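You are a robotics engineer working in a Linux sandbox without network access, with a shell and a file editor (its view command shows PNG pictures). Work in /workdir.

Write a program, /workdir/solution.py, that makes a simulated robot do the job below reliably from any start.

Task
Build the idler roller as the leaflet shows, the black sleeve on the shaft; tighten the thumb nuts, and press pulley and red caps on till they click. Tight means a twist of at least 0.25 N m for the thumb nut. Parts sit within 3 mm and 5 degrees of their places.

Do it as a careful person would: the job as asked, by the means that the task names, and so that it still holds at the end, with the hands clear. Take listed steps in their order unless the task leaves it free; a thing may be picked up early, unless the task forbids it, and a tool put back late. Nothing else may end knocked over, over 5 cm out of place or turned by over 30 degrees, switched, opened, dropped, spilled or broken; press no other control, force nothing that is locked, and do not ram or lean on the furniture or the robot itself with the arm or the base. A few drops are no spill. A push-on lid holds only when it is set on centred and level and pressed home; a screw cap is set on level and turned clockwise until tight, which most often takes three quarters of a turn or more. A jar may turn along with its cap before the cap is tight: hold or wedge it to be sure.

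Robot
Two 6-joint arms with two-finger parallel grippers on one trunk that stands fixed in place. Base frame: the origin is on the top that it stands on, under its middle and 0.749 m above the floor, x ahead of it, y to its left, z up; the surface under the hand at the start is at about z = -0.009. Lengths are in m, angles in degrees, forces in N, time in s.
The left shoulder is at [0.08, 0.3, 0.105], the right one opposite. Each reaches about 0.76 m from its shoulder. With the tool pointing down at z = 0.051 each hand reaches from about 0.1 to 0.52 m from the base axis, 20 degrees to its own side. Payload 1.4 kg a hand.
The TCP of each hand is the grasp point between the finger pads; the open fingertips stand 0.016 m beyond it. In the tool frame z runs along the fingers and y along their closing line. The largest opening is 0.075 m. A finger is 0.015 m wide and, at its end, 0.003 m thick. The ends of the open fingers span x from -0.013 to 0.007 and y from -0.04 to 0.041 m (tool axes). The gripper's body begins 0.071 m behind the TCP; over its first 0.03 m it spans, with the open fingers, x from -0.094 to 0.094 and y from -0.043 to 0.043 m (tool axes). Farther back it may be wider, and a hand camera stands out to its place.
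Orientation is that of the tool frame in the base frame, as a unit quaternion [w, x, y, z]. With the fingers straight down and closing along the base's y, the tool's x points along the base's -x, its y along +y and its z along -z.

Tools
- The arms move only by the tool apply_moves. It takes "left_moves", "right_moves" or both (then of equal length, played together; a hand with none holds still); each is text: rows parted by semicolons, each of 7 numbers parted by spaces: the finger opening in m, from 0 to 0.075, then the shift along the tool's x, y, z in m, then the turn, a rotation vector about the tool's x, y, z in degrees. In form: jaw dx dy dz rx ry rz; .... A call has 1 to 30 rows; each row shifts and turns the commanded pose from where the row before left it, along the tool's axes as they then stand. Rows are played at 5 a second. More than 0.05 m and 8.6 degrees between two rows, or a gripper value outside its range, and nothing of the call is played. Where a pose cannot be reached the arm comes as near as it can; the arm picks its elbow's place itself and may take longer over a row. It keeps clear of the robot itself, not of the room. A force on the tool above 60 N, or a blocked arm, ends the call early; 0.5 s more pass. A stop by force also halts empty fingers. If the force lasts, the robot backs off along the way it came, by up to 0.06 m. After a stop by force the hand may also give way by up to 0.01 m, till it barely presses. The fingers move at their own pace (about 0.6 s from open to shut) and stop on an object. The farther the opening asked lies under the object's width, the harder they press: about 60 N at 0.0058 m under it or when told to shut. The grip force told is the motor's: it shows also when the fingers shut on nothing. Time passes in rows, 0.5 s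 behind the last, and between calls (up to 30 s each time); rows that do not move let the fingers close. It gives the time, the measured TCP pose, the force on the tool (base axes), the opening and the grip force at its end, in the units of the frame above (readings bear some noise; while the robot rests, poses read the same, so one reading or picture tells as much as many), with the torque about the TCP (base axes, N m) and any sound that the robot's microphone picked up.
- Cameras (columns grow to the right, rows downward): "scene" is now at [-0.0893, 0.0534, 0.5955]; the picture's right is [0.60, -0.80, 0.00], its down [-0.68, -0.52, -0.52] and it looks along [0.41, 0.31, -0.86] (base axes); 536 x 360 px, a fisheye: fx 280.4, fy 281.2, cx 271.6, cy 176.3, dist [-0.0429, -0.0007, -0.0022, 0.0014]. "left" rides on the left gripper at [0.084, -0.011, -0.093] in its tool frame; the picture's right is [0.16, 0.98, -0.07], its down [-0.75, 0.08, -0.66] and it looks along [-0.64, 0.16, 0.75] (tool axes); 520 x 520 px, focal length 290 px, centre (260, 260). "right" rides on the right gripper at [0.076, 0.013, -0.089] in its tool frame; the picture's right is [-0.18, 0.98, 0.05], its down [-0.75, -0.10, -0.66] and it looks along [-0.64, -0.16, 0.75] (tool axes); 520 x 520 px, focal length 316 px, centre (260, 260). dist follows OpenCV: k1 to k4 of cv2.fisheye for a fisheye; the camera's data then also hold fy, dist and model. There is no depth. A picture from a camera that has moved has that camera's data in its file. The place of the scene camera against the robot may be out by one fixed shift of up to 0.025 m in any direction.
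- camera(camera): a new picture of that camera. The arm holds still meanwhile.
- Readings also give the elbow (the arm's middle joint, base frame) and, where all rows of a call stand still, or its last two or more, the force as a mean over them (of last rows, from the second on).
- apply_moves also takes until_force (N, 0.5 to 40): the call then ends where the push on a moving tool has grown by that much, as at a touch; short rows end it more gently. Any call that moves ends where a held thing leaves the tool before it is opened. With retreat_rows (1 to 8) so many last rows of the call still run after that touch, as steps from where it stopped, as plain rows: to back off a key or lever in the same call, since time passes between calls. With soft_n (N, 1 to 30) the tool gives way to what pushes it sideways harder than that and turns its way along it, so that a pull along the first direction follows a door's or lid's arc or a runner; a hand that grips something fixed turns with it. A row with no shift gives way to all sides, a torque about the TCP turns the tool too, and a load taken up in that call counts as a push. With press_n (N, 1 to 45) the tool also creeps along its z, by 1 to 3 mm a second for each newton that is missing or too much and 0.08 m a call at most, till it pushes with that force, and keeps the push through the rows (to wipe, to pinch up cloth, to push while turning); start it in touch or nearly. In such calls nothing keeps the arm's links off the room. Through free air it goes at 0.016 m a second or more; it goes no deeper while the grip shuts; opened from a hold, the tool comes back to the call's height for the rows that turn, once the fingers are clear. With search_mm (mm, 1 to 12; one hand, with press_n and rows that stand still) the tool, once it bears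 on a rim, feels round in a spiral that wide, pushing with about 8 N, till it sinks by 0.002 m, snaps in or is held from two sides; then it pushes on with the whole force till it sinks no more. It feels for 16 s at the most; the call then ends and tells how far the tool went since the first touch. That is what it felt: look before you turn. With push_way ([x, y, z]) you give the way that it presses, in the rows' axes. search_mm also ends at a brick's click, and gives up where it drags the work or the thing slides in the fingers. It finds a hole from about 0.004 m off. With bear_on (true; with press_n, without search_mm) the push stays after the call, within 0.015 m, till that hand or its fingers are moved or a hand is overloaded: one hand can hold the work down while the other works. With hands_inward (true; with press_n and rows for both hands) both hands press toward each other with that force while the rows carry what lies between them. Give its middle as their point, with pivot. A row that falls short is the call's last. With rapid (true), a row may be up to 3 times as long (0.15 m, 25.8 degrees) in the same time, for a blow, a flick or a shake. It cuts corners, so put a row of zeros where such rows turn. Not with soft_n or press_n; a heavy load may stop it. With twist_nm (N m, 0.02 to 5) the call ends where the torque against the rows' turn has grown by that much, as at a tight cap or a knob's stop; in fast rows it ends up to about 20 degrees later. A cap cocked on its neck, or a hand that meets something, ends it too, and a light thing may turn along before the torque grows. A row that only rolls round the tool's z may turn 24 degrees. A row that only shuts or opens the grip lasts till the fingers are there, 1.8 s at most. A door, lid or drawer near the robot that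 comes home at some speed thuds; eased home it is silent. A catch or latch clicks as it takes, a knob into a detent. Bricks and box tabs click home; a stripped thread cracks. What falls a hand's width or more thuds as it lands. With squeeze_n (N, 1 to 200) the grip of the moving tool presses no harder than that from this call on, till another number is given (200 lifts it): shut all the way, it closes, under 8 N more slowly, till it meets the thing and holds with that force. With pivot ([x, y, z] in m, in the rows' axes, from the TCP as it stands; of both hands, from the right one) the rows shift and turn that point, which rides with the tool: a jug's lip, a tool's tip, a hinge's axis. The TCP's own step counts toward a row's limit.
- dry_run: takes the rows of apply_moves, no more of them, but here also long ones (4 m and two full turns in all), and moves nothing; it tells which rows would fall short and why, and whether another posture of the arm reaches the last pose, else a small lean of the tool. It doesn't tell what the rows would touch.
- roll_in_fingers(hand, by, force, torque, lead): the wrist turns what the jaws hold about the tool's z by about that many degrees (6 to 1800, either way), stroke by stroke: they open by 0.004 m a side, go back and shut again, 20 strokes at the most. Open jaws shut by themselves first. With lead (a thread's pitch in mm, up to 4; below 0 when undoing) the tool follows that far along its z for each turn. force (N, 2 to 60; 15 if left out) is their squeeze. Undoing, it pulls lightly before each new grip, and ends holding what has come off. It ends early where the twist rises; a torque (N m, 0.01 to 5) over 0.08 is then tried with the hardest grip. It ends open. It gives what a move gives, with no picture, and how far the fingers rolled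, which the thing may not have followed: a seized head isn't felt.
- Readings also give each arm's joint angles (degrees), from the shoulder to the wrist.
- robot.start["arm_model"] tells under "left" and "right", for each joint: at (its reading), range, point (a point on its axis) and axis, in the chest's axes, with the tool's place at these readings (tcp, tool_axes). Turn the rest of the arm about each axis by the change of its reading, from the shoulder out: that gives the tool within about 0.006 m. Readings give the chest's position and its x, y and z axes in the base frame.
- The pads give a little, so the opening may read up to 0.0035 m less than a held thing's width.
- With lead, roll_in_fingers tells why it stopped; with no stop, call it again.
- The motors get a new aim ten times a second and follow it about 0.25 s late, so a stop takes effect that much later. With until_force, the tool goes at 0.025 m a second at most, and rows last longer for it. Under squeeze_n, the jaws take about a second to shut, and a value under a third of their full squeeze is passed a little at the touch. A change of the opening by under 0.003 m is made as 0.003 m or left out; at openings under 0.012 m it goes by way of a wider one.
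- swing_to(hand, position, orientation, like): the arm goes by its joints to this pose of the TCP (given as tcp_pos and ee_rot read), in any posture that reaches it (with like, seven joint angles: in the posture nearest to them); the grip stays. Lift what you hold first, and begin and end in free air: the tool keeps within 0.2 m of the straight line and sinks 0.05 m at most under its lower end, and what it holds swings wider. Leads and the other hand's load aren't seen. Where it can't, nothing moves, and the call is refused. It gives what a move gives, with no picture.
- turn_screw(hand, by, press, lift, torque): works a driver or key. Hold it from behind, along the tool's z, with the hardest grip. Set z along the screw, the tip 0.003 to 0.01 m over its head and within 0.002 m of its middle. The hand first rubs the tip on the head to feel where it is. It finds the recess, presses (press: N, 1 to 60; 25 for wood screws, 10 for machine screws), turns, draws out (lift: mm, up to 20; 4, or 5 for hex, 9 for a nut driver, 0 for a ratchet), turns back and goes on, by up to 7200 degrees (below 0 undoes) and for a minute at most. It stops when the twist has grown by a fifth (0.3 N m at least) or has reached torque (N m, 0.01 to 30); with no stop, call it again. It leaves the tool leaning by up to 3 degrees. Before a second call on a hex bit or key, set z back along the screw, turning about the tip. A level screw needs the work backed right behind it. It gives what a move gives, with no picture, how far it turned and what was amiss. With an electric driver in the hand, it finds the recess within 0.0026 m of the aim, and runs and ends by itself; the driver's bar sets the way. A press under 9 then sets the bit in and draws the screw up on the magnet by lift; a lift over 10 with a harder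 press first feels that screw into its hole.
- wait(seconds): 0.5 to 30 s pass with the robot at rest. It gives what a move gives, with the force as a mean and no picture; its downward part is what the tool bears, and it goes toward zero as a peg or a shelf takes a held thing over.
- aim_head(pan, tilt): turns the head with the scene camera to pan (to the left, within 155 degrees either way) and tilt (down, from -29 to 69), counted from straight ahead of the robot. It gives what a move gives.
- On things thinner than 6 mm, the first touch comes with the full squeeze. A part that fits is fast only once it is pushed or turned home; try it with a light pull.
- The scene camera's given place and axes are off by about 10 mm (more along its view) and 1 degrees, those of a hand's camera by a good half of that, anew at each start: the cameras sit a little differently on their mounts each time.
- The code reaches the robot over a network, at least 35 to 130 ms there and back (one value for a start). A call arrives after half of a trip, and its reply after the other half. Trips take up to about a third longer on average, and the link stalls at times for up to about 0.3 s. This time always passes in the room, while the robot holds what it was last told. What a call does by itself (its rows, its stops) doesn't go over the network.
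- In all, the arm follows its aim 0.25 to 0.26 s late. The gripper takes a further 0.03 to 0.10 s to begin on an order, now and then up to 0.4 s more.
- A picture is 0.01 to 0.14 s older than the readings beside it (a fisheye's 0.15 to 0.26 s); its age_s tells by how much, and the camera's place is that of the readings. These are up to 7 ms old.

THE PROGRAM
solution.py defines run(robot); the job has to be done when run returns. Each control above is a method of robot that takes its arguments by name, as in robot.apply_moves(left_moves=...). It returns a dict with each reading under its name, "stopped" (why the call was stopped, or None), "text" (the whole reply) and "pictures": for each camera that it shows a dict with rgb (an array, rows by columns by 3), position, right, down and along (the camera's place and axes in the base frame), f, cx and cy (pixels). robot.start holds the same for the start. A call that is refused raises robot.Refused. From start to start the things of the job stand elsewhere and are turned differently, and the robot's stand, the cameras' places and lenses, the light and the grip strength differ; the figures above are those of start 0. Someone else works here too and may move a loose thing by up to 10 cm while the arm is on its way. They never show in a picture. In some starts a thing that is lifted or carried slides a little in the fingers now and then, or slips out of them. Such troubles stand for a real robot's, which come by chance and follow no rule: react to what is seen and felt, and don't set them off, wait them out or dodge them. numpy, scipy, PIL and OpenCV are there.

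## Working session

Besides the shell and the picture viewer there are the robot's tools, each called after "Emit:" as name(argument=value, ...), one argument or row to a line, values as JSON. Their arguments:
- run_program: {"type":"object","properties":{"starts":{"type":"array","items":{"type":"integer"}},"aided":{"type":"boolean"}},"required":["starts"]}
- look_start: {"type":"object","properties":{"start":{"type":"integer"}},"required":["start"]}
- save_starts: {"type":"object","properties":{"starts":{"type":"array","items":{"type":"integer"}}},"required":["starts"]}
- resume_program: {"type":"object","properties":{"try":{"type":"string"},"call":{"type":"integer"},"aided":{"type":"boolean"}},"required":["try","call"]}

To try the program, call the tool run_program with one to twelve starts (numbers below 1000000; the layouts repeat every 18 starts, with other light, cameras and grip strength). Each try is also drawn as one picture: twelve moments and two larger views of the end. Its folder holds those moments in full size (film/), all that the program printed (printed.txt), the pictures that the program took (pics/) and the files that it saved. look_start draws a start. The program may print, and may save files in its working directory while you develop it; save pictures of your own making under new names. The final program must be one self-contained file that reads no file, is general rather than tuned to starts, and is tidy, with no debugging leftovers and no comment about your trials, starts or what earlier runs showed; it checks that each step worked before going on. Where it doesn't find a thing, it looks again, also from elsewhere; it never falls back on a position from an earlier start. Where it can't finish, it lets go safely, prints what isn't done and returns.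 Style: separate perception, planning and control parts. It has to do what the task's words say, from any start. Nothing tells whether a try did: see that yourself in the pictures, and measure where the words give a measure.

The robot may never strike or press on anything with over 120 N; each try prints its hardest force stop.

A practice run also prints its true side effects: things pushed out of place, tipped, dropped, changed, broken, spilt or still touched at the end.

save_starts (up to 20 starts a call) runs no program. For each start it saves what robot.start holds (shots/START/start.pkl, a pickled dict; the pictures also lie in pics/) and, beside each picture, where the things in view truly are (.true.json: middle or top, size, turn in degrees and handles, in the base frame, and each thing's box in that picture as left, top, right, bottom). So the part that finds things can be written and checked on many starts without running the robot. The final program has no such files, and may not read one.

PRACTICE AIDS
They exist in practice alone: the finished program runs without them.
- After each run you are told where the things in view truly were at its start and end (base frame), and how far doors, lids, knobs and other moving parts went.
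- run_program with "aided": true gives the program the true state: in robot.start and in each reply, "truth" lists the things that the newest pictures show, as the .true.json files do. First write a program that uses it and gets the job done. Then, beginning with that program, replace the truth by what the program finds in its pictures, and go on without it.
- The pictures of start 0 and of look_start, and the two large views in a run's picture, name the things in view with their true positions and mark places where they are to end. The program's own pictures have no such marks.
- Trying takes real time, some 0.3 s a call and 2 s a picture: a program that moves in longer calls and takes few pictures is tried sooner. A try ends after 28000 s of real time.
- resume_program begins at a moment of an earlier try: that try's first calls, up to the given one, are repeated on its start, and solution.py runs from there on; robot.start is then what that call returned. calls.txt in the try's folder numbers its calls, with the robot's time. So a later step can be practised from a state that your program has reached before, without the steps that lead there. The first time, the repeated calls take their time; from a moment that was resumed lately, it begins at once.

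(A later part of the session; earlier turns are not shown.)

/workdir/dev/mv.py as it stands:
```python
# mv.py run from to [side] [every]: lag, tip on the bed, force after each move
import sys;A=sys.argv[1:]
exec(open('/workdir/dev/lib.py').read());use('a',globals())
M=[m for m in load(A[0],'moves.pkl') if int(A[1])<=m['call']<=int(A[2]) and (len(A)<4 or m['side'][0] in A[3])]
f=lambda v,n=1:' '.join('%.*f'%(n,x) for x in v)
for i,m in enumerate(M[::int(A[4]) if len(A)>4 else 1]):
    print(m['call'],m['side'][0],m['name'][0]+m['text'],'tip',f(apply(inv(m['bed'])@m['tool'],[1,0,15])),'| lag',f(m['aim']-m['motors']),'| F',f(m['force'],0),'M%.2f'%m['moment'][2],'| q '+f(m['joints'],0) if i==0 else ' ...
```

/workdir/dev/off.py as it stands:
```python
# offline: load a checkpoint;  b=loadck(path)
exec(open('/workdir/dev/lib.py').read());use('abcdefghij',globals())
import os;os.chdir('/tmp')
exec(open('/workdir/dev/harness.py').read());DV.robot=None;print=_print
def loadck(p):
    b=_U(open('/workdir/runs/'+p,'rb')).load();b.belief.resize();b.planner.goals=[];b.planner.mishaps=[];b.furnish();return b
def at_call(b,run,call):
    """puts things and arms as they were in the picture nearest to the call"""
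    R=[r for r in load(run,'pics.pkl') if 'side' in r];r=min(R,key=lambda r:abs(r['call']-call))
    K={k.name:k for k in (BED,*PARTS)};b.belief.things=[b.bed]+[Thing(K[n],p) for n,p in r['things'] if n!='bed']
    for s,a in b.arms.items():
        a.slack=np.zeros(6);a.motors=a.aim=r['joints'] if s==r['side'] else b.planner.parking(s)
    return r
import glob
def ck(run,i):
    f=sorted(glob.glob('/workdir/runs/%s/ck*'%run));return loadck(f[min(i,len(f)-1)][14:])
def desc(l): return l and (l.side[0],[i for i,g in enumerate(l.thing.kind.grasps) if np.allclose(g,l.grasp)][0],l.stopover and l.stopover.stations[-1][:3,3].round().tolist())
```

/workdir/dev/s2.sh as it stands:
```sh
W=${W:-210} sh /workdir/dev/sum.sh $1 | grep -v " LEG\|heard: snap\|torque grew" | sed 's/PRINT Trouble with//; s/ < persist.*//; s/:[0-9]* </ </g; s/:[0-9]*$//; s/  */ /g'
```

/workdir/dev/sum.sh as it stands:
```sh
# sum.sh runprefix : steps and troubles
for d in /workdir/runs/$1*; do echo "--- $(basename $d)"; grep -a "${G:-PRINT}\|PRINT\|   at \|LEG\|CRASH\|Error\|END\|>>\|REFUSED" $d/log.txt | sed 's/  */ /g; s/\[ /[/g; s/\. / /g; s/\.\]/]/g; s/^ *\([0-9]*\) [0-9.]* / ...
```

Emit:
run_program(
  starts=[92,94,99,102,105,106,90,91,95,101,103,107],
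  aided=true,
)

```text
start 92: the program ran to its end; ended at 2145 s after 1417 calls; force stops 0; side effects: none; picture: runs/059_start92/film.png
truly, at the start (base frame, m): bearing bed middle [0.36, -0.157, 0.023], turned -102.0 degrees; bearing shell middle [0.218, 0.204, 0.006], turned 109.0 degrees; bearing shell middle [0.236, 0.153, 0.006], turned 109.0 degrees; bearing shell middle [0.263, 0.09, 0.006], turned -156.0 degrees; bearing shell middle [0.288, 0.047, 0.006], turned -51.0 degrees; idler shaft middle [0.382, 0.177, 0.013], turned 19.0 degrees; roller sleeve middle [0.305, 0.199, 0.018], turned 19.0 degrees; bearing cap middle [0.472, -0.395, 0.011], turned -72.0 degrees; bearing cap middle [0.478, -0.44, 0.011], turned -64.0 degrees; belt pulley middle [0.338, 0.102, 0.017], turned 19.0 degrees; nipple cap middle [0.442, -0.561, 0.005], turned -150.0 degrees; thumb nut middle [0.345, -0.417, 0.008], turned -102.0 degrees; thumb nut middle [0.357, -0.479, 0.008], turned -137.0 degrees; nipple cap middle [0.51, -0.54, 0.005], turned -162.0 degrees; thumb nut middle [0.361, -0.514, 0.008], turned 96.0 degrees; thumb nut middle [0.385, -0.555, 0.008], turned 85.0 degrees
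truly, at the end (base frame, m): bearing bed middle [0.36, -0.157, 0.023], turned -102.0 degrees; bearing shell middle [0.371, -0.106, 0.021], turned 78.0 degrees; bearing shell middle [0.349, -0.209, 0.021], turned -102.0 degrees; bearing shell middle [0.35, -0.209, 0.035], turned -102.0 degrees; bearing shell middle [0.371, -0.106, 0.035], turned -102.0 degrees; idler shaft middle [0.359, -0.162, 0.028], turned 168.0 degrees; roller sleeve middle [0.36, -0.158, 0.027], turned 168.0 degrees; bearing cap middle [0.349, -0.209, 0.04], turned -103.0 degrees; bearing cap middle [0.37, -0.106, 0.04], turned -102.0 degrees; belt pulley middle [0.344, -0.232, 0.028], turned -11.0 degrees; nipple cap middle [0.349, -0.209, 0.051], turned 114.0 degrees; thumb nut middle [0.375, -0.214, 0.049], turned -27.0 degrees; thumb nut middle [0.396, -0.111, 0.049], turned -117.0 degrees; thumb nut middle [0.324, -0.203, 0.049], turned -171.0 degrees; thumb nut middle [0.345, -0.101, 0.049], turned -132.0 degrees; idler cap tray middle [0.418, -0.481, 0.002], turned -84.0 degrees

start 94: the program ran to its end; ended at 2520 s after 1610 calls; force stops 0; side effects: none; picture: runs/059_start94/film.png
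truly, at the start (base frame, m): bearing bed middle [0.328, 0.081, 0.028], turned -95.0 degrees; bearing shell middle [0.285, 0.381, 0.008], turned 92.0 degrees; bearing shell middle [0.282, 0.33, 0.009], turned 114.0 degrees; bearing shell middle [0.271, 0.269, 0.009], turned 67.0 degrees; idler shaft middle [0.448, 0.357, 0.016], turned -178.0 degrees; roller sleeve middle [0.374, 0.405, 0.021], turned 2.0 degrees; bearing cap middle [0.378, -0.202, 0.014], turned 43.0 degrees; bearing cap middle [0.353, -0.271, 0.014], turned -150.0 degrees; belt pulley middle [0.376, 0.292, 0.021], turned 2.0 degrees; nipple cap middle [0.327, -0.334, 0.007], turned -38.0 degrees; thumb nut middle [0.268, -0.171, 0.011], turned 73.0 degrees; thumb nut middle [0.274, -0.232, 0.011], turned 124.0 degrees; nipple cap middle [0.41, -0.33, 0.007], turned -151.0 degrees; thumb nut middle [0.267, -0.299, 0.011], turned 73.0 degrees; thumb nut middle [0.256, -0.363, 0.011], turned -113.0 degrees; idler shaft tray middle [0.36, 0.353, 0.009], turned -88.0 degrees
truly, at the end (base frame, m): bearing bed middle [0.328, 0.081, 0.028], turned -95.0 degrees; bearing shell middle [0.323, 0.023, 0.025], turned 85.0 degrees; bearing shell middle [0.333, 0.138, 0.041], turned 85.0 degrees; bearing shell middle [0.323, 0.023, 0.041], turned -95.0 degrees; idler shaft middle [0.328, 0.075, 0.033], turned -5.0 degrees; roller sleeve middle [0.328, 0.08, 0.032], turned 175.0 degrees; bearing cap middle [0.334, 0.139, 0.046], turned -95.0 degrees; bearing cap middle [0.324, 0.023, 0.046], turned 85.0 degrees; belt pulley middle [0.321, -0.004, 0.033], turned -5.0 degrees; nipple cap middle [0.324, 0.023, 0.059], turned -34.0 degrees; thumb nut middle [0.352, 0.021, 0.056], turned -49.0 degrees;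 thumb nut middle [0.295, 0.026, 0.056], turned 20.0 degrees; nipple cap middle [0.334, 0.139, 0.059], turned -16.0 degrees; thumb nut middle [0.305, 0.141, 0.056], turned 29.0 degrees; thumb nut middle [0.362, 0.136, 0.056], turned -125.0 degrees; idler shaft tray middle [0.36, 0.353, 0.009], turned -88.0 degrees

start 99: the program ran to its end; ended at 2148 s after 1449 calls; force stops 0; side effects: none; picture: runs/059_start99/film.png
truly, at the start (base frame, m): bearing bed middle [0.38, 0.138, 0.02], turned -119.0 degrees; bearing shell middle [0.554, 0.485, 0.003], turned 57.0 degrees; bearing shell middle [0.524, 0.439, 0.003], turned 57.0 degrees; bearing shell middle [0.499, 0.378, 0.003], turned 27.0 degrees; bearing shell middle [0.456, 0.349, 0.003], turned 4.0 degrees; idler shaft middle [0.632, 0.337, 0.01], turned -34.0 degrees; bearing cap middle [0.333, -0.046, 0.008], turned -139.0 degrees; bearing cap middle [0.291, -0.095, 0.008], turned -161.0 degrees; belt pulley middle [0.545, 0.326, 0.015], turned -33.0 degrees; nipple cap middle [0.201, -0.127, 0.003], turned -70.0 degrees; thumb nut middle [0.232, 0.009, 0.006], turned 5.0 degrees; thumb nut middle [0.181, -0.025, 0.006], turned -8.0 degrees; nipple cap middle [0.248, -0.151, 0.003], turned -145.0 degrees; thumb nut middle [0.149, -0.062, 0.006], turned -13.0 degrees; thumb nut middle [0.147, -0.099, 0.006], turned -24.0 degrees; idler shaft tray middle [0.565, 0.379, 0.004], turned -123.0 degrees
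truly, at the end (base frame, m): bearing bed middle [0.38, 0.138, 0.02], turned -119.0 degrees; bearing shell middle [0.405, 0.184, 0.032], turned 61.0 degrees; bearing shell middle [0.354, 0.091, 0.018], turned 61.0 degrees; bearing shell middle [0.354, 0.092, 0.032], turned -120.0 degrees; idler shaft middle [0.377, 0.133, 0.025], turned 151.0 degrees; roller sleeve middle [0.379, 0.137, 0.025], turned -29.0 degrees; bearing cap middle [0.405, 0.184, 0.038], turned -119.0 degrees; bearing cap middle [0.354, 0.092, 0.038], turned -119.0 degrees; belt pulley middle [0.342, 0.07, 0.025], turned -29.0 degrees; nipple cap middle [0.354, 0.092, 0.049], turned 49.0 degrees; thumb nut middle [0.428, 0.171, 0.046], turned -8.0 degrees; thumb nut middle [0.331, 0.104, 0.046], turned 25.0 degrees; nipple cap middle [0.405, 0.184, 0.049], turned 9.0 degrees; thumb nut middle [0.377, 0.079, 0.046], turned 68.0 degrees; thumb nut middle [0.382, 0.196, 0.046], turned 23.0 degrees; idler cap tray middle [0.232, -0.075, 0.0], turned -128.0 degrees

start 102: the program ran to its end; ended at 1442 s after 822 calls; force stops 0; side effects: none; picture: runs/059_start102/film.png
truly, at the start (base frame, m): bearing bed middle [0.243, -0.221, 0.025], turned -107.0 degrees; bearing shell middle [0.168, 0.14, 0.008], turned 84.0 degrees; bearing shell middle [0.195, 0.088, 0.007], turned 94.0 degrees; bearing shell middle [0.177, 0.04, 0.008], turned 67.0 degrees; bearing shell middle [0.22, -0.016, 0.008], turned -173.0 degrees; idler shaft middle [0.343, 0.072, 0.015], turned 4.0 degrees; roller sleeve middle [0.274, 0.113, 0.019], turned 4.0 degrees; bearing cap middle [0.301, -0.502, 0.012], turned 169.0 degrees; belt pulley middle [0.28, 0.011, 0.019], turned 4.0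 degrees; thumb nut middle [0.186, -0.473, 0.01], turned 63.0 degrees; thumb nut middle [0.178, -0.527, 0.01], turned 162.0 degrees; thumb nut middle [0.147, -0.614, 0.01], turned -49.0 degrees; idler roller leaflet middle [0.505, -0.395, 0.13], turned -94.0 degrees; idler shaft tray middle [0.264, 0.066, 0.008], turned -86.0 degrees; idler cap tray middle [0.23, -0.522, 0.003], turned -99.0 degrees
truly, at the end (base frame, m): bearing bed middle [0.167, -0.211, 0.025], turned -44.0 degrees; bearing shell middle [0.129, -0.175, 0.023], turned -44.0 degrees; bearing shell middle [0.205, -0.248, 0.037], turned 136.0 degrees; bearing shell middle [0.129, -0.175, 0.037], turned -44.0 degrees; idler shaft middle [0.171, -0.215, 0.03], turned -134.0 degrees; roller sleeve middle [0.168, -0.212, 0.029], turned -134.0 degrees; bearing cap middle [0.129, -0.175, 0.042], turned 136.0 degrees; bearing cap middle [0.205, -0.248, 0.042], turned -44.0 degrees; belt pulley middle [0.223, -0.265, 0.03], turned -134.0 degrees; thumb nut middle [0.198, -0.407, 0.01], turned 137.0 degrees; thumb nut middle [0.187, -0.267, 0.057], turned -176.0 degrees; thumb nut middle [0.223, -0.229, 0.051], turned -172.0 degrees; thumb nut middle [0.147, -0.614, 0.01], turned -49.0 degrees; idler cap tray middle [0.23, -0.522, 0.003], turned -99.0 degrees; idler roller leaflet middle [0.505, -0.395, 0.13], turned -94.0 degrees; idler shaft tray middle [0.264, 0.065, 0.008], turned -86.0 degrees

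start 105: the program ran to its end; ended at 2204 s after 1449 calls; force stops 0; side effects: none; picture: runs/059_start105/film.png
truly, at the start (base frame, m): bearing bed middle [0.326, 0.137, 0.029], turned -97.0 degrees; bearing shell middle [0.274, 0.387, 0.01], turned 148.0 degrees; bearing shell middle [0.277, 0.326, 0.01], turned -175.0 degrees; idler shaft middle [0.426, 0.41, 0.018], turned -7.0 degrees; roller sleeve middle [0.36, 0.468, 0.023], turned -7.0 degrees; bearing cap middle [0.397, -0.13, 0.015], turned 138.0 degrees; bearing cap middle [0.42, -0.187, 0.015], turned 104.0 degrees; belt pulley middle [0.346, 0.357, 0.023], turned -7.0 degrees; nipple cap middle [0.403, -0.261, 0.008], turned 45.0 degrees; thumb nut middle [0.299, -0.155, 0.012], turned -22.0 degrees; thumb nut middle [0.336, -0.175, 0.012], turned 160.0 degrees; nipple cap middle [0.459, -0.282, 0.008], turned -23.0 degrees; thumb nut middle [0.36, -0.241, 0.012], turned 167.0 degrees; thumb nut middle [0.348, -0.315, 0.012], turned 90.0 degrees; idler cap tray middle [0.387, -0.212, 0.005], turned -81.0 degrees; idler shaft tray middle [0.34, 0.419, 0.011], turned -97.0 degrees
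truly, at the end (base frame, m): bearing bed middle [0.333, 0.136, 0.029], turned -107.0 degrees; bearing shell middle [0.349, 0.191, 0.027], turned 73.0 degrees; bearing shell middle [0.316, 0.081, 0.042], turned 74.0 degrees; bearing shell middle [0.35, 0.191, 0.042], turned 74.0 degrees; idler shaft middle [0.331, 0.131, 0.034], turned 163.0 degrees; roller sleeve middle [0.332, 0.135, 0.034], turned 163.0 degrees; bearing cap middle [0.349, 0.191, 0.048], turned -107.0 degrees; bearing cap middle [0.316, 0.081, 0.048], turned -107.0 degrees; belt pulley middle [0.308, 0.055, 0.034], turned -17.0 degrees; nipple cap middle [0.316, 0.081, 0.06], turned 138.0 degrees; thumb nut middle [0.344, 0.072, 0.057], turned -13.0 degrees; thumb nut middle [0.377, 0.183, 0.057], turned -110.0 degrees; nipple cap middle [0.349, 0.191, 0.06], turned -163.0 degrees; thumb nut middle [0.289, 0.089, 0.057], turned -118.0 degrees; thumb nut middle [0.322, 0.2, 0.057], turned -121.0 degrees; idler shaft tray middle [0.34, 0.419, 0.011], turned -97.0 degrees

start 106: the program ran to its end; ended at 2544 s after 1660 calls; force stops 0; side effects: none; picture: runs/059_start106/film.png
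truly, at the start (base frame, m): bearing bed middle [0.384, 0.113, 0.026], turned -148.0 degrees; bearing shell middle [0.596, 0.433, 0.007], turned 47.0 degrees; bearing shell middle [0.556, 0.391, 0.007], turned 47.0 degrees; bearing shell middle [0.519, 0.324, 0.007], turned 110.0 degrees; bearing shell middle [0.465, 0.307, 0.007], turned -31.0 degrees; idler shaft middle [0.651, 0.265, 0.015], turned -43.0 degrees; roller sleeve middle [0.633, 0.347, 0.02], turned -43.0 degrees; bearing cap middle [0.248, -0.085, 0.012], turned 68.0 degrees; bearing cap middle [0.22, -0.14, 0.012], turned -128.0 degrees; belt pulley middle [0.558, 0.269, 0.02], turned -43.0 degrees; thumb nut middle [0.193, -0.029, 0.01], turned 19.0 degrees; thumb nut middle [0.169, -0.056, 0.01], turned 64.0 degrees; thumb nut middle [0.124, -0.105, 0.01], turned -65.0 degrees; thumb nut middle [0.079, -0.165, 0.01], turned -35.0 degrees; idler shaft tray middle [0.589, 0.321, 0.008], turned -133.0 degrees; idler cap tray middle [0.185, -0.119, 0.003], turned -129.0 degrees
truly, at the end (base frame, m): bearing bed middle [0.382, 0.116, 0.026], turned -150.0 degrees; bearing shell middle [0.43, 0.143, 0.038], turned -150.0 degrees; bearing shell middle [0.333, 0.088, 0.023], turned 30.0 degrees; bearing shell middle [0.333, 0.088, 0.038], turned -150.0 degrees; idler shaft middle [0.377, 0.113, 0.03], turned 120.0 degrees; roller sleeve middle [0.381, 0.115, 0.03], turned 120.0 degrees; bearing cap middle [0.334, 0.088, 0.044], turned 30.0 degrees; bearing cap middle [0.43, 0.143, 0.044], turned 30.0 degrees; belt pulley middle [0.311, 0.075, 0.03], turned 120.0 degrees; nipple cap middle [0.334, 0.088, 0.055], turned -84.0 degrees; thumb nut middle [0.32, 0.112, 0.053], turned -52.0 degrees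; thumb nut middle [0.347, 0.064, 0.053], turned 70.0 degrees; nipple cap middle [0.43, 0.143, 0.055], turned -86.0 degrees; thumb nut middle [0.444, 0.119, 0.053], turned -99.0 degrees; thumb nut middle [0.417, 0.167, 0.053], turned 50.0 degrees; idler cap tray middle [0.185, -0.119, 0.003], turned -129.0 degrees

start 90: the program ran to its end; ended at 2424 s after 1558 calls; force stops 0; side effects: none; picture: runs/059_start90/film.png
truly, at the start (base frame, m): bearing bed middle [0.358, 0.183, 0.019], turned -113.0 degrees; bearing shell middle [0.32, 0.425, 0.001], turned -7.0 degrees; bearing shell middle [0.344, 0.379, 0.001], turned 172.0 degrees; idler shaft middle [0.486, 0.431, 0.009], turned -10.0 degrees; roller sleeve middle [0.429, 0.487, 0.013], turned -10.0 degrees; bearing cap middle [0.365, -0.065, 0.006], turned -115.0 degrees; bearing cap middle [0.339, -0.131, 0.006], turned -81.0 degrees; belt pulley middle [0.41, 0.386, 0.013], turned -10.0 degrees; thumb nut middle [0.259, -0.026, 0.004], turned -122.0 degrees; thumb nut middle [0.241, -0.085, 0.004], turned 10.0 degrees; thumb nut middle [0.219, -0.14, 0.004], turned -173.0 degrees; thumb nut middle [0.184, -0.203, 0.004], turned -82.0 degrees; idler shaft tray middle [0.407, 0.443, 0.002], turned -100.0 degrees; idler cap tray middle [0.286, -0.131, -0.003], turned -105.0 degrees; idler roller leaflet middle [0.621, 0.136, 0.123], turned -103.0 degrees
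truly, at the end (base frame, m): bearing bed middle [0.357, 0.183, 0.019], turned -113.0 degrees; bearing shell middle [0.378, 0.232, 0.017], turned 67.0 degrees; bearing shell middle [0.336, 0.134, 0.017], turned 67.0 degrees; bearing shell middle [0.336, 0.134, 0.031], turned 67.0 degrees; bearing shell middle [0.378, 0.232, 0.031], turned 67.0 degrees; idler shaft middle [0.355, 0.178, 0.024], turned 157.0 degrees; roller sleeve middle [0.357, 0.182, 0.023], turned -23.0 degrees; bearing cap middle [0.336, 0.134, 0.036], turned -113.0 degrees; bearing cap middle [0.378, 0.232, 0.036], turned 67.0 degrees; belt pulley middle [0.326, 0.112, 0.024], turned -23.0 degrees; nipple cap middle [0.336, 0.134, 0.047], turned 59.0 degrees; thumb nut middle [0.36, 0.124, 0.045], turned -170.0 degrees; thumb nut middle [0.312, 0.144, 0.045], turned -130.0 degrees; nipple cap middle [0.378, 0.232, 0.047], turned -140.0 degrees; thumb nut middle [0.402, 0.221, 0.045], turned -123.0 degrees; thumb nut middle [0.354, 0.242, 0.045], turned -120.0 degrees

start 91: the program ran to its end; ended at 2386 s after 1538 calls; force stops 0; side effects: none; picture: runs/059_start91/film.png
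truly, at the start (base frame, m): bearing bed middle [0.316, 0.326, 0.021], turned 106.0 degrees; bearing shell middle [0.116, 0.632, 0.002], turned 108.0 degrees; bearing shell middle [0.134, 0.576, 0.002], turned 108.0 degrees; bearing shell middle [0.134, 0.529, 0.002], turned -150.0 degrees; bearing shell middle [0.181, 0.473, 0.002], turned -113.0 degrees; idler shaft middle [0.292, 0.597, 0.01], turned 18.0 degrees; roller sleeve middle [0.21, 0.623, 0.015], turned 18.0 degrees; bearing cap middle [0.345, 0.04, 0.007], turned -100.0 degrees; bearing cap middle [0.377, -0.06, 0.007], turned 120.0 degrees; belt pulley middle [0.243, 0.517, 0.015], turned 18.0 degrees; nipple cap middle [0.376, -0.14, 0.001], turned 142.0 degrees; thumb nut middle [0.261, 0.014, 0.005], turned 112.0 degrees; thumb nut middle [0.284, -0.032, 0.005], turned -132.0 degrees; nipple cap middle [0.419, -0.095, 0.001], turned -92.0 degrees; thumb nut middle [0.292, -0.098, 0.005], turned -164.0 degrees; thumb nut middle [0.296, -0.142, 0.005], turned -115.0 degrees
truly, at the end (base frame, m): bearing bed middle [0.316, 0.325, 0.021], turned 106.0 degrees; bearing shell middle [0.332, 0.271, 0.019], turned 106.0 degrees; bearing shell middle [0.3, 0.379, 0.034], turned -74.0 degrees; bearing shell middle [0.332, 0.271, 0.034], turned -74.0 degrees; idler shaft middle [0.318, 0.32, 0.026], turned 16.0 degrees; roller sleeve middle [0.316, 0.324, 0.026], turned -164.0 degrees; bearing cap middle [0.332, 0.271, 0.039], turned -74.0 degrees; bearing cap middle [0.3, 0.38, 0.039], turned 106.0 degrees; belt pulley middle [0.339, 0.246, 0.026], turned 16.0 degrees; nipple cap middle [0.3, 0.38, 0.051], turned -108.0 degrees; thumb nut middle [0.359, 0.279, 0.049], turned -10.0 degrees; thumb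 nut middle [0.305, 0.263, 0.049], turned 123.0 degrees; nipple cap middle [0.332, 0.271, 0.051], turned -26.0 degrees; thumb nut middle [0.327, 0.388, 0.049], turned 5.0 degrees; thumb nut middle [0.273, 0.372, 0.049], turned 135.0 degrees; idler shaft tray middle [0.212, 0.571, 0.003], turned -72.0 degrees

start 95: the program ran to its end; ended at 2173 s after 1422 calls; force stops 0; side effects: none; picture: runs/059_start95/film.png
truly, at the start (base frame, m): bearing bed middle [0.328, 0.126, 0.019], turned -94.0 degrees; bearing shell middle [0.21, 0.345, 0.001], turned -104.0 degrees; idler shaft middle [0.393, 0.395, 0.009], turned -10.0 degrees; roller sleeve middle [0.336, 0.453, 0.013], turned -10.0 degrees; bearing cap middle [0.397, -0.064, 0.006], turned -58.0 degrees; bearing cap middle [0.452, -0.122, 0.006], turned 174.0 degrees; belt pulley middle [0.316, 0.35, 0.013], turned -10.0 degrees; nipple cap middle [0.422, -0.193, 0.0], turned 83.0 degrees; thumb nut middle [0.315, -0.108, 0.004], turned -114.0 degrees; thumb nut middle [0.341, -0.15, 0.004], turned 14.0 degrees; nipple cap middle [0.497, -0.197, 0.0], turned -50.0 degrees; thumb nut middle [0.345, -0.19, 0.004], turned 7.0 degrees; thumb nut middle [0.358, -0.23, 0.004], turned 99.0 degrees; idler shaft tray middle [0.314, 0.408, 0.002], turned -100.0 degrees; idler cap tray middle [0.394, -0.157, -0.003], turned -67.0 degrees; idler roller leaflet middle [0.613, 0.203, 0.123], turned -82.0 degrees
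truly, at the end (base frame, m): bearing bed middle [0.328, 0.124, 0.019], turned -101.0 degrees; bearing shell middle [0.318, 0.072, 0.017], turned 79.0 degrees; bearing shell middle [0.318, 0.072, 0.031], turned 79.0 degrees; bearing shell middle [0.339, 0.177, 0.031], turned 79.0 degrees; idler shaft middle [0.327, 0.119, 0.024], turned -11.0 degrees; roller sleeve middle [0.328, 0.123, 0.023], turned -11.0 degrees; bearing cap middle [0.318, 0.071, 0.037], turned -101.0 degrees; bearing cap middle [0.339, 0.177, 0.037], turned -101.0 degrees; belt pulley middle [0.313, 0.047, 0.024], turned -11.0 degrees; nipple cap middle [0.318, 0.071, 0.048], turned 72.0 degrees; thumb nut middle [0.344, 0.066, 0.046], turned -51.0 degrees; thumb nut middle [0.365, 0.172, 0.046], turned 86.0 degrees; nipple cap middle [0.339, 0.177, 0.048], turned 118.0 degrees; thumb nut middle [0.313, 0.182, 0.046], turned 77.0 degrees; thumb nut middle [0.292, 0.077, 0.046], turned 162.0 degrees; idler shaft tray middle [0.314, 0.408, 0.002], turned -100.0 degrees

start 101: the program ran to its end; ended at 2007 s after 1345 calls; force stops 0; side effects: none; picture: runs/059_start101/film.png
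truly, at the start (base frame, m): bearing bed middle [0.368, -0.191, 0.022], turned 105.0 degrees; bearing shell middle [0.245, 0.204, 0.004], turned 93.0 degrees; bearing shell middle [0.248, 0.148, 0.004], turned 93.0 degrees; bearing shell middle [0.23, 0.098, 0.004], turned 165.0 degrees; bearing shell middle [0.27, 0.039, 0.004], turned -131.0 degrees; idler shaft middle [0.4, 0.13, 0.011], turned 3.0 degrees; roller sleeve middle [0.331, 0.173, 0.016], turned 3.0 degrees; bearing cap middle [0.398, -0.428, 0.009], turned -141.0 degrees; bearing cap middle [0.357, -0.486, 0.009], turned -72.0 degrees; belt pulley middle [0.336, 0.068, 0.016], turned 3.0 degrees; nipple cap middle [0.352, -0.543, 0.003], turned 15.0 degrees; thumb nut middle [0.292, -0.431, 0.006], turned -119.0 degrees; thumb nut middle [0.274, -0.467, 0.006], turned 35.0 degrees; nipple cap middle [0.39, -0.573, 0.003], turned -32.0 degrees; thumb nut middle [0.286, -0.508, 0.006], turned 105.0 degrees; thumb nut middle [0.288, -0.554, 0.006], turned -41.0 degrees
truly, at the end (base frame, m): bearing bed middle [0.367, -0.192, 0.022], turned 105.0 degrees; bearing shell middle [0.354, -0.139, 0.02], turned -75.0 degrees; bearing shell middle [0.381, -0.244, 0.02], turned -75.0 degrees; idler shaft middle [0.369, -0.196, 0.027], turned 15.0 degrees; roller sleeve middle [0.368, -0.192, 0.026], turned -166.0 degrees; bearing cap middle [0.353, -0.14, 0.039], turned -76.0 degrees; bearing cap middle [0.38, -0.244, 0.039], turned -76.0 degrees; belt pulley middle [0.387, -0.268, 0.027], turned 15.0 degrees; thumb nut middle [0.407, -0.237, 0.048], turned -74.0 degrees; thumb nut middle [0.38, -0.133, 0.048], turned 124.0 degrees; nipple cap middle [0.353, -0.14, 0.051], turned -11.0 degrees; thumb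 nut middle [0.328, -0.146, 0.048], turned 60.0 degrees; thumb nut middle [0.355, -0.251, 0.048], turned 28.0 degrees; idler cap tray middle [0.33, -0.493, -0.001], turned -97.0 degrees; idler shaft tray middle [0.319, 0.125, 0.005], turned -86.0 degrees

start 103: the program ran to its end; ended at 2506 s after 1662 calls; force stops 0; side effects: none; picture: runs/059_start103/film.png
truly, at the start (base frame, m): bearing bed middle [0.306, 0.054, 0.023], turned -99.0 degrees; bearing shell middle [0.323, 0.412, 0.005], turned 77.0 degrees; bearing shell middle [0.31, 0.358, 0.005], turned 77.0 degrees; bearing shell middle [0.291, 0.314, 0.005], turned 1.0 degrees; bearing shell middle [0.301, 0.241, 0.005], turned 45.0 degrees; idler shaft middle [0.452, 0.298, 0.012], turned -13.0 degrees; roller sleeve middle [0.397, 0.359, 0.017], turned -13.0 degrees; bearing cap middle [0.329, -0.202, 0.01], turned -83.0 degrees; bearing cap middle [0.348, -0.27, 0.01], turned 31.0 degrees; belt pulley middle [0.372, 0.256, 0.017], turned -13.0 degrees; nipple cap middle [0.324, -0.352, 0.004], turned -51.0 degrees; thumb nut middle [0.232, -0.19, 0.007], turned -7.0 degrees; thumb nut middle [0.23, -0.249, 0.007], turned 32.0 degrees; nipple cap middle [0.363, -0.329, 0.004], turned 64.0 degrees; thumb nut middle [0.223, -0.304, 0.007], turned -37.0 degrees; thumb nut middle [0.231, -0.37, 0.007], turned 8.0 degrees
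truly, at the end (base frame, m): bearing bed middle [0.306, 0.054, 0.023], turned -99.0 degrees; bearing shell middle [0.314, 0.107, 0.021], turned 81.0 degrees; bearing shell middle [0.314, 0.107, 0.035], turned -98.0 degrees; idler shaft middle [0.305, 0.049, 0.028], turned -9.0 degrees; roller sleeve middle [0.306, 0.053, 0.027], turned -9.0 degrees; bearing cap middle [0.314, 0.107, 0.04], turned -98.0 degrees; bearing cap middle [0.298, 0.0, 0.04], turned 81.0 degrees; belt pulley middle [0.294, -0.025, 0.028], turned -9.0 degrees; thumb nut middle [0.324, -0.004, 0.05], turned -96.0 degrees; thumb nut middle [0.341, 0.103, 0.05], turned -62.0 degrees; thumb nut middle [0.288, 0.112, 0.05], turned -115.0 degrees; thumb nut middle [0.271, 0.004, 0.05], turned 101.0 degrees; idler cap tray middle [0.296, -0.283, 0.001], turned -95.0 degrees; idler shaft tray middle [0.374, 0.313, 0.006], turned -102.0 degrees

start 107: the program ran to its end; ended at 2470 s after 1576 calls; force stops 0; side effects: none; picture: runs/059_start107/film.png
truly, at the start (base frame, m): bearing bed middle [0.347, 0.16, 0.028], turned -108.0 degrees; bearing shell middle [0.456, 0.59, 0.008], turned 74.0 degrees; bearing shell middle [0.439, 0.533, 0.008], turned 74.0 degrees; bearing shell middle [0.419, 0.473, 0.009], turned 121.0 degrees; bearing shell middle [0.419, 0.422, 0.009], turned -69.0 degrees; idler shaft middle [0.585, 0.461, 0.016], turned -16.0 degrees; roller sleeve middle [0.531, 0.529, 0.021], turned 164.0 degrees; bearing cap middle [0.25, -0.069, 0.013], turned -145.0 degrees; bearing cap middle [0.215, -0.108, 0.013], turned 29.0 degrees; belt pulley middle [0.498, 0.421, 0.021], turned -16.0 degrees; thumb nut middle [0.166, 0.012, 0.011], turned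 56.0 degrees; thumb nut middle [0.15, -0.022, 0.011], turned 139.0 degrees; thumb nut middle [0.102, -0.066, 0.011], turned -151.0 degrees; thumb nut middle [0.092, -0.131, 0.011], turned 176.0 degrees; idler cap tray middle [0.173, -0.086, 0.003], turned -123.0 degrees; idler roller leaflet middle [0.59, 0.042, 0.13], turned -123.0 degrees
truly, at the end (base frame, m): bearing bed middle [0.347, 0.16, 0.028], turned -108.0 degrees; bearing shell middle [0.329, 0.105, 0.025], turned 72.0 degrees; bearing shell middle [0.364, 0.214, 0.041], turned -108.0 degrees; bearing shell middle [0.329, 0.105, 0.041], turned 72.0 degrees; idler shaft middle [0.345, 0.155, 0.033], turned 162.0 degrees; roller sleeve middle [0.347, 0.16, 0.032], turned -18.0 degrees; bearing cap middle [0.365, 0.215, 0.046], turned -108.0 degrees; bearing cap middle [0.329, 0.104, 0.046], turned 72.0 degrees; belt pulley middle [0.321, 0.079, 0.033], turned 162.0 degrees; nipple cap middle [0.329, 0.104, 0.058], turned -159.0 degrees; thumb nut middle [0.302, 0.114, 0.056], turned 84.0 degrees; thumb nut middle [0.356, 0.096, 0.056], turned -163.0 degrees; nipple cap middle [0.365, 0.215, 0.058], turned 108.0 degrees; thumb nut middle [0.337, 0.223, 0.056], turned -21.0 degrees; thumb nut middle [0.391, 0.206, 0.056], turned 134.0 degrees; idler cap tray middle [0.172, -0.086, 0.004], turned -123.0 degrees
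```

```bash
cd /workdir; rm -rf src_v4; cp -r src src_v4; W=150 sh dev/s2.sh 059; grep -c "leant" runs/059*/log.txt | grep -v ":0"; python dev/tw2.py 059 2 | sed -E 's/\| ([0-9]+ ){1,}([0-9]+ [0-9]+ [0-9]+ [0-9]+ [0-9]+ [0-9]+ \()/| \2/g' | cut -c1-120
```

```text
--- 059_start101
112 >> apply_moves {} stopped in row 5 (right hand): the held thing left the tool; the commanded pose is now the measured one
112 the right lower shell: stopped in row 5 (right hand): the held thing left the tool; the commanded pose is now the measured one.
112 at call < call < play < play < follow < glide < lift < take < fetch < lay_lower_shell
230 the left lower shell: the shell is not where it was.
230 at see < take < fetch < lay_lower_shell
1345 PRINT The idler roller is built.
1345 END cpu 135.19
--- 059_start102
379 >> apply_moves {} right hand out of reach, approached as far as the arm can: row 13 (row 13: the arm would meet the robot's body; short by 0.001 m
379 the pulley: a pose was out of reach.
379 at call < call < play < play < follow < travel < touch < press_pulley < fit_pulley
731 the near right thumb nut: something is in the right hand's way.
731 at turn_down < screw_on_nut
752 the near right thumb nut: no hand can turn a nut there.
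752 at screw_on_nut
766 the near right thumb nut: no hand can turn a nut there.
766 at screw_on_nut
780 the near right thumb nut: no hand can turn a nut there.
780 at screw_on_nut
794 the near right thumb nut: no hand can turn a nut there.
794 at screw_on_nut
808 the near right thumb nut: no hand can turn a nut there.
808 at screw_on_nut
822 the near right thumb nut: no hand can turn a nut there.
822 at screw_on_nut
822 END cpu 110.41
--- 059_start103
216 >> apply_moves {} stopped in row 5 (right hand): the held thing left the tool; the commanded pose is now the measured one
216 the sleeve: stopped in row 5 (right hand): the held thing left the tool; the commanded pose is now the measured one.
216 at call < call < play < play < follow < glide < lift < take < fetch < thread < slide_on_sleeve
1662 PRINT The idler roller is built.
1662 END cpu 142.61
--- 059_start105
1390 the left red cap: the red cap does not go onto its nipple.
1390 at set_on_red_cap < fit_red_cap
1449 PRINT The idler roller is built.
1449 END cpu 144.79
--- 059_start106
148 the left lower shell: the shell is not where it was.
148 at see < take < fetch < lay_lower_shell
577 the left upper shell: no free way for the right arm.
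577 at route < travel < bring < fetch < lay_upper_shell
610 the left upper shell: no free way for the right arm.
610 at route < travel < bring < fetch < lay_upper_shell
643 the left upper shell: no free way for the right arm.
643 at route < travel < bring < fetch < lay_upper_shell
676 the left upper shell: no free way for the right arm.
676 at route < travel < bring < fetch < lay_upper_shell
1660 PRINT The idler roller is built.
1660 END cpu 180.01
--- 059_start107
1513 the left red cap: the red cap does not go onto its nipple.
1513 at set_on_red_cap < fit_red_cap
1576 PRINT The idler roller is built.
1576 END cpu 159.05
--- 059_start90
188 >> apply_moves {} heard: thud | stopped in row 29 (left hand): the held thing left the tool; the commanded pose is now the measured one
188 the sleeve: stopped in row 29 (left hand): the held thing left the tool; the commanded pose is now the measured one.
188 at call < call < play < play < follow < travel < bring < fetch < thread < slide_on_sleeve < pers
1558 PRINT The idler roller is built.
1558 END cpu 150.51
--- 059_start91
186 LOWLEG sleeve [206 622 17] left [5] [120 -60 6]
210 LOWLEG sleeve [114 -66 6] right [35] None
416 the pulley: the pulley did not click.
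416 at expect_click < fit_pulley
1538 PRINT The idler roller is built.
1538 END cpu 141.34
--- 059_start92
445 >> apply_moves {} stopped in row 12 (right hand): the held thing left the tool; the commanded pose is now the measured one
445 the left upper shell: stopped in row 12 (right hand): the held thing left the tool; the commanded pose is now the measured one.
445 at call < call < play < play < follow < travel < bring < fetch < lay_upper_shell
1417 PRINT The idler roller is built.
1417 END cpu 113.57
--- 059_start94
841 the near right thumb nut: the thumb nut is not where it was.
841 at see < take < fetch < screw_on_nut
1610 PRINT The idler roller is built.
1610 END cpu 145.57
--- 059_start95
196 the sleeve: the sleeve is not where it was.
196 at see < take < fetch < thread < slide_on_sleeve
1422 PRINT The idler roller is built.
1422 END cpu 141.39
--- 059_start99
441 the right upper shell: the shell is not where it was.
441 at see < take < fetch < lay_upper_shell
590 >> apply_moves {} stopped in row 5 (left hand): the held thing left the tool; the commanded pose is now the measured one
590 the left upper shell: stopped in row 5 (left hand): the held thing left the tool; the commanded pose is now the measured one.
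590 at call < call < play < play < follow < travel < bring < fetch < lay_upper_shell
1449 PRINT The idler roller is built.
1449 END cpu 147.36
101 10 | 6 4 15 36 43 50 (108/117) | 17 53 (0/6)
101 10 | 2 27 34 21 41 55 (122/129) | 22 30 18 50 (1/21)
101 10 | 4 4 4 13 28 44 (103/111) | 22 52 (5/6)
101 11 | 28 22 42 50 (13/33) | 4 42 56 (4/13)
102 12 | 6 6 3 6 31 47 (141/111) | 15 46 (2/5)
102 1 | -52 (-3/43 b-63)
103 13 | 3 5 5 8 38 54 (215/201) | -37 56 (0/2)
103 14 | 27 37 47 (22/28) | -37 48 (2/2)
103 14 | 6 18 32 31 44 (55/60) | -27 49 (2/4)
103 14 | 12 47 (38/37) | -33 55 (2/3)
105 10 | 7 6 8 9 28 44 (192/179) | -28 54 (4/5)
105 10 | 6 4 5 8 42 60 (117/109) | 4 53 (3/6 b3)
105 10 | 5 7 6 3 26 46 (117/108) | -25 53 (4/4)
105 10 | 8 8 8 8 38 60 (117/108) | -47 64 (1/2 b2)
106 10 | 5 3 7 26 34 54 (148/139) | -36 56 (4/4)
106 10 | 4 10 6 7 38 54 (213/198) | 37 65 (6/6)
106 11 | 7 28 41 61 (54/54) | -23 64 (3/3)
106 10 | 6 9 18 28 42 57 (157/147) | 38 63 (4/6 b2)
107 13 | 9 3 7 6 38 50 (165/152) | -43 65 (2/3)
107 13 | 6 8 6 2 12 56 (183/166) | -49 55 (0/2)
107 13 | 5 8 4 5 11 46 (179/165) | -34 52 (1/3)
107 13 | 3 1 3 22 33 47 (175/158) | -39 60 (3/4)
90 12 | 6 9 3 31 38 49 (163/159) | -23 60 (3/2)
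90 12 | 7 4 10 21 36 44 (150/137) | -23 31 44 (0/12)
90 12 | 7 8 12 36 42 53 (160/159) | -19 62 (3/4)
90 12 | 5 6 3 23 38 54 (155/140) | -20 55 (2/4)
91 12 | 6 7 5 5 11 45 (202/201) | 4 54 (4/4)
91 12 | 6 12 9 7 11 50 (181/162) | -6 59 (5/5)
91 12 | 4 5 9 23 41 55 (199/181) | 2 61 (5/5)
91 13 | 18 35 51 (30/29) | 1 57 (4/5)
92 13 | 6 1 7 16 38 49 (127/130) | -6 37 25 51 (1/20)
92 13 | 2 1 27 18 27 45 (121/123) | 18 17 41 57 (5/21)
92 13 | 10 7 7 7 24 46 (217/201) | 17 48 (2/6)
92 13 | 6 7 17 24 42 51 (183/169) | 21 44 (1/6)
94 12 | 7 8 6 5 39 56 (209/198) | -46 65 (4/4)
94 12 | 9 7 2 4 13 63 (133/123) | -47 70 (3/2)
94 12 | 8 6 3 21 40 55 (123/115) | -25 62 (3/4)
94 12 | 9 7 4 2 9 49 (134/121) | 42 66 (6/6)
95 10 | 8 5 5 11 38 46 (178/176) | -32 28 45 (1/12)
95 10 | 6 7 7 18 36 46 (124/116) | -26 46 (2/5)
95 10 | 2 9 7 6 15 47 (132/121) | -37 27 49 (2/10)
95 10 | 6 5 5 12 33 50 (140/126) | 28 49 (1/6 b4)
99 10 | 9 7 18 30 43 60 (84/81) | 2 65 (4/5)
99 10 | 2 6 6 4 14 44 (131/121) | 7 55 (4/5)
99 10 | 4 6 8 6 34 45 (190/178) | -19 55 (4/5)
99 10 | 6 5 6 3 10 47 (133/123) | -19 56 (5/5)
```

```bash
cd /workdir && ls && ls src dev && python dev/mv.py 059_start102 705 735 r 1 | cut -c1-200
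```

```text
build.py
dev
mont.py
pics
runs
sheet.py
shots
solution.py
src
src_v1
src_v2
src_v3
src_v4
start0
v
dev:
base0.py
bedfits.pkl
bedmv.py
clicks.py
collect007.py
conv007.py
ed.py
eng0.py
feas.py
fing.pkl
fitbed.py
fitbed2.py
fitfing.py
fitfing2.py
fitfing3.py
fitfing4.py
fitparts.py
harness.py
kin0.py
kinerr.py
kinerr2.py
kinpool.py
layouts.pkl
ld.py
lg.sh
lib.py
mv.py
nud.py
nuts.py
obs.pkl
off.py
opts.py
s2.sh
show.py
slips.py
sum.sh
testdet.py
testhead.py
topview.py
tru.py
truehand.py
tw.py
tw2.py
views.pkl
world.py
x0.py
x1.py
x2.py
x3.py
x4.py
x4a.py
x5.py
x6.py
x7.py
x8.py
x9.py
x_dry.py

src:
a_geometry.py
b_solids.py
c_parts.py
d_vision.py
e_belief.py
f_planning.py
g_control.py
h_scene.py
i_handling.py
j_job.py
705 r aJ tip 53.8 27.4 54.7 | lag -0.1 -0.1 -0.3 -0.0 0.3 0.0 | F 0 0 -0 M-0.02 | q 29 -16 43 -26 -10 87
706 r aJ tip 54.8 26.9 85.1 | lag -0.2 -0.4 -1.3 0.7 0.3 0.8 | F -0 1 -2 M-0.05 
707 r s tip 54.8 27.0 85.2 | lag -0.2 -0.4 -1.3 0.7 0.3 0.8 | F 0 -0 -2 M-0.03 
708 r aJ tip 233.2 21.1 60.8 | lag -7.1 2.9 -1.9 1.2 3.2 -9.9 | F -2 3 -0 M0.04 
709 r aJ tip 253.2 21.0 60.5 | lag -0.3 1.2 -1.1 0.9 1.2 -0.8 | F -0 2 -1 M0.06 
712 r aJ tip 255.1 22.8 28.2 | lag -0.1 0.8 0.8 -0.9 1.0 -0.8 | F -0 0 2 M0.03 
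714 r aJ tip 254.4 21.3 15.4 | lag 0.4 1.0 0.6 -0.8 -0.6 0.9 | F -1 0 2 M-0.05 
716 r aJ tip 254.1 21.1 15.3 | lag 0.3 1.0 0.6 -0.8 -0.6 0.8 | F 0 -0 2 M-0.05 
717 r aJ tip 252.8 20.6 40.5 | lag 0.2 -0.8 -1.4 1.2 -0.5 -0.8 | F -0 -0 -2 M0.01 
719 r s tip 254.4 21.4 41.3 | lag 0.3 -0.9 -1.0 1.1 -0.5 -0.8 | F -1 -0 -2 M0.06 
720 r aJ tip 50.7 -27.7 88.6 | lag 0.4 0.4 0.6 0.8 1.2 -1.0 | F -0 -1 0 M0.09 
722 r aJ tip 52.0 -23.4 73.0 | lag -0.3 -1.2 1.0 -0.5 -0.5 -0.8 | F 1 -1 -0 M0.03 
724 r aJ tip 51.2 -27.0 69.3 | lag 0.4 0.5 0.6 -0.3 -0.6 0.9 | F -0 -0 0 M-0.03 
725 r aJ tip 51.2 -25.8 70.7 | lag -0.3 -0.8 0.6 -0.3 -0.5 -0.7 | F 3 0 1 M0.04 
727 r aJ tip 51.3 -26.9 61.3 | lag -0.0 1.5 0.5 0.2 -0.9 -0.7 | F -1 -2 5 M0.03 
728 r aJ tip 46.3 -40.2 61.4 | lag 0.4 0.9 -1.5 0.8 -4.5 4.9 | F -6 2 -1 M-0.52 
729 r aJ tip 46.3 -40.2 61.4 | lag 0.1 -0.2 -0.2 0.4 -0.3 0.2 | F 0 -1 -2 M-0.12 
730 r aJ tip 46.2 -40.3 61.4 | lag 0.2 -0.2 -0.2 0.4 -0.3 0.2 | F 0 0 -0 M-0.04 
731 r aJ tip 41.5 -23.7 72.0 | lag -0.3 -0.1 1.8 1.0 -1.6 1.5 | F 0 6 5 M-0.16 
733 r aJ tip 41.5 -23.7 72.0 | lag -0.3 -0.1 1.8 1.0 -1.6 1.4 | F -0 6 5 M-0.13 
734 r aJ tip 41.0 -22.6 98.6 | lag -0.3 -0.6 -0.8 0.6 -1.3 0.5 | F -0 1 -1 M-0.03 
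735 r s tip 41.1 -22.6 98.6 | lag -0.3 -0.6 -0.8 0.6 -1.3 0.5 | F -1 0 -2 M-0.07 
```

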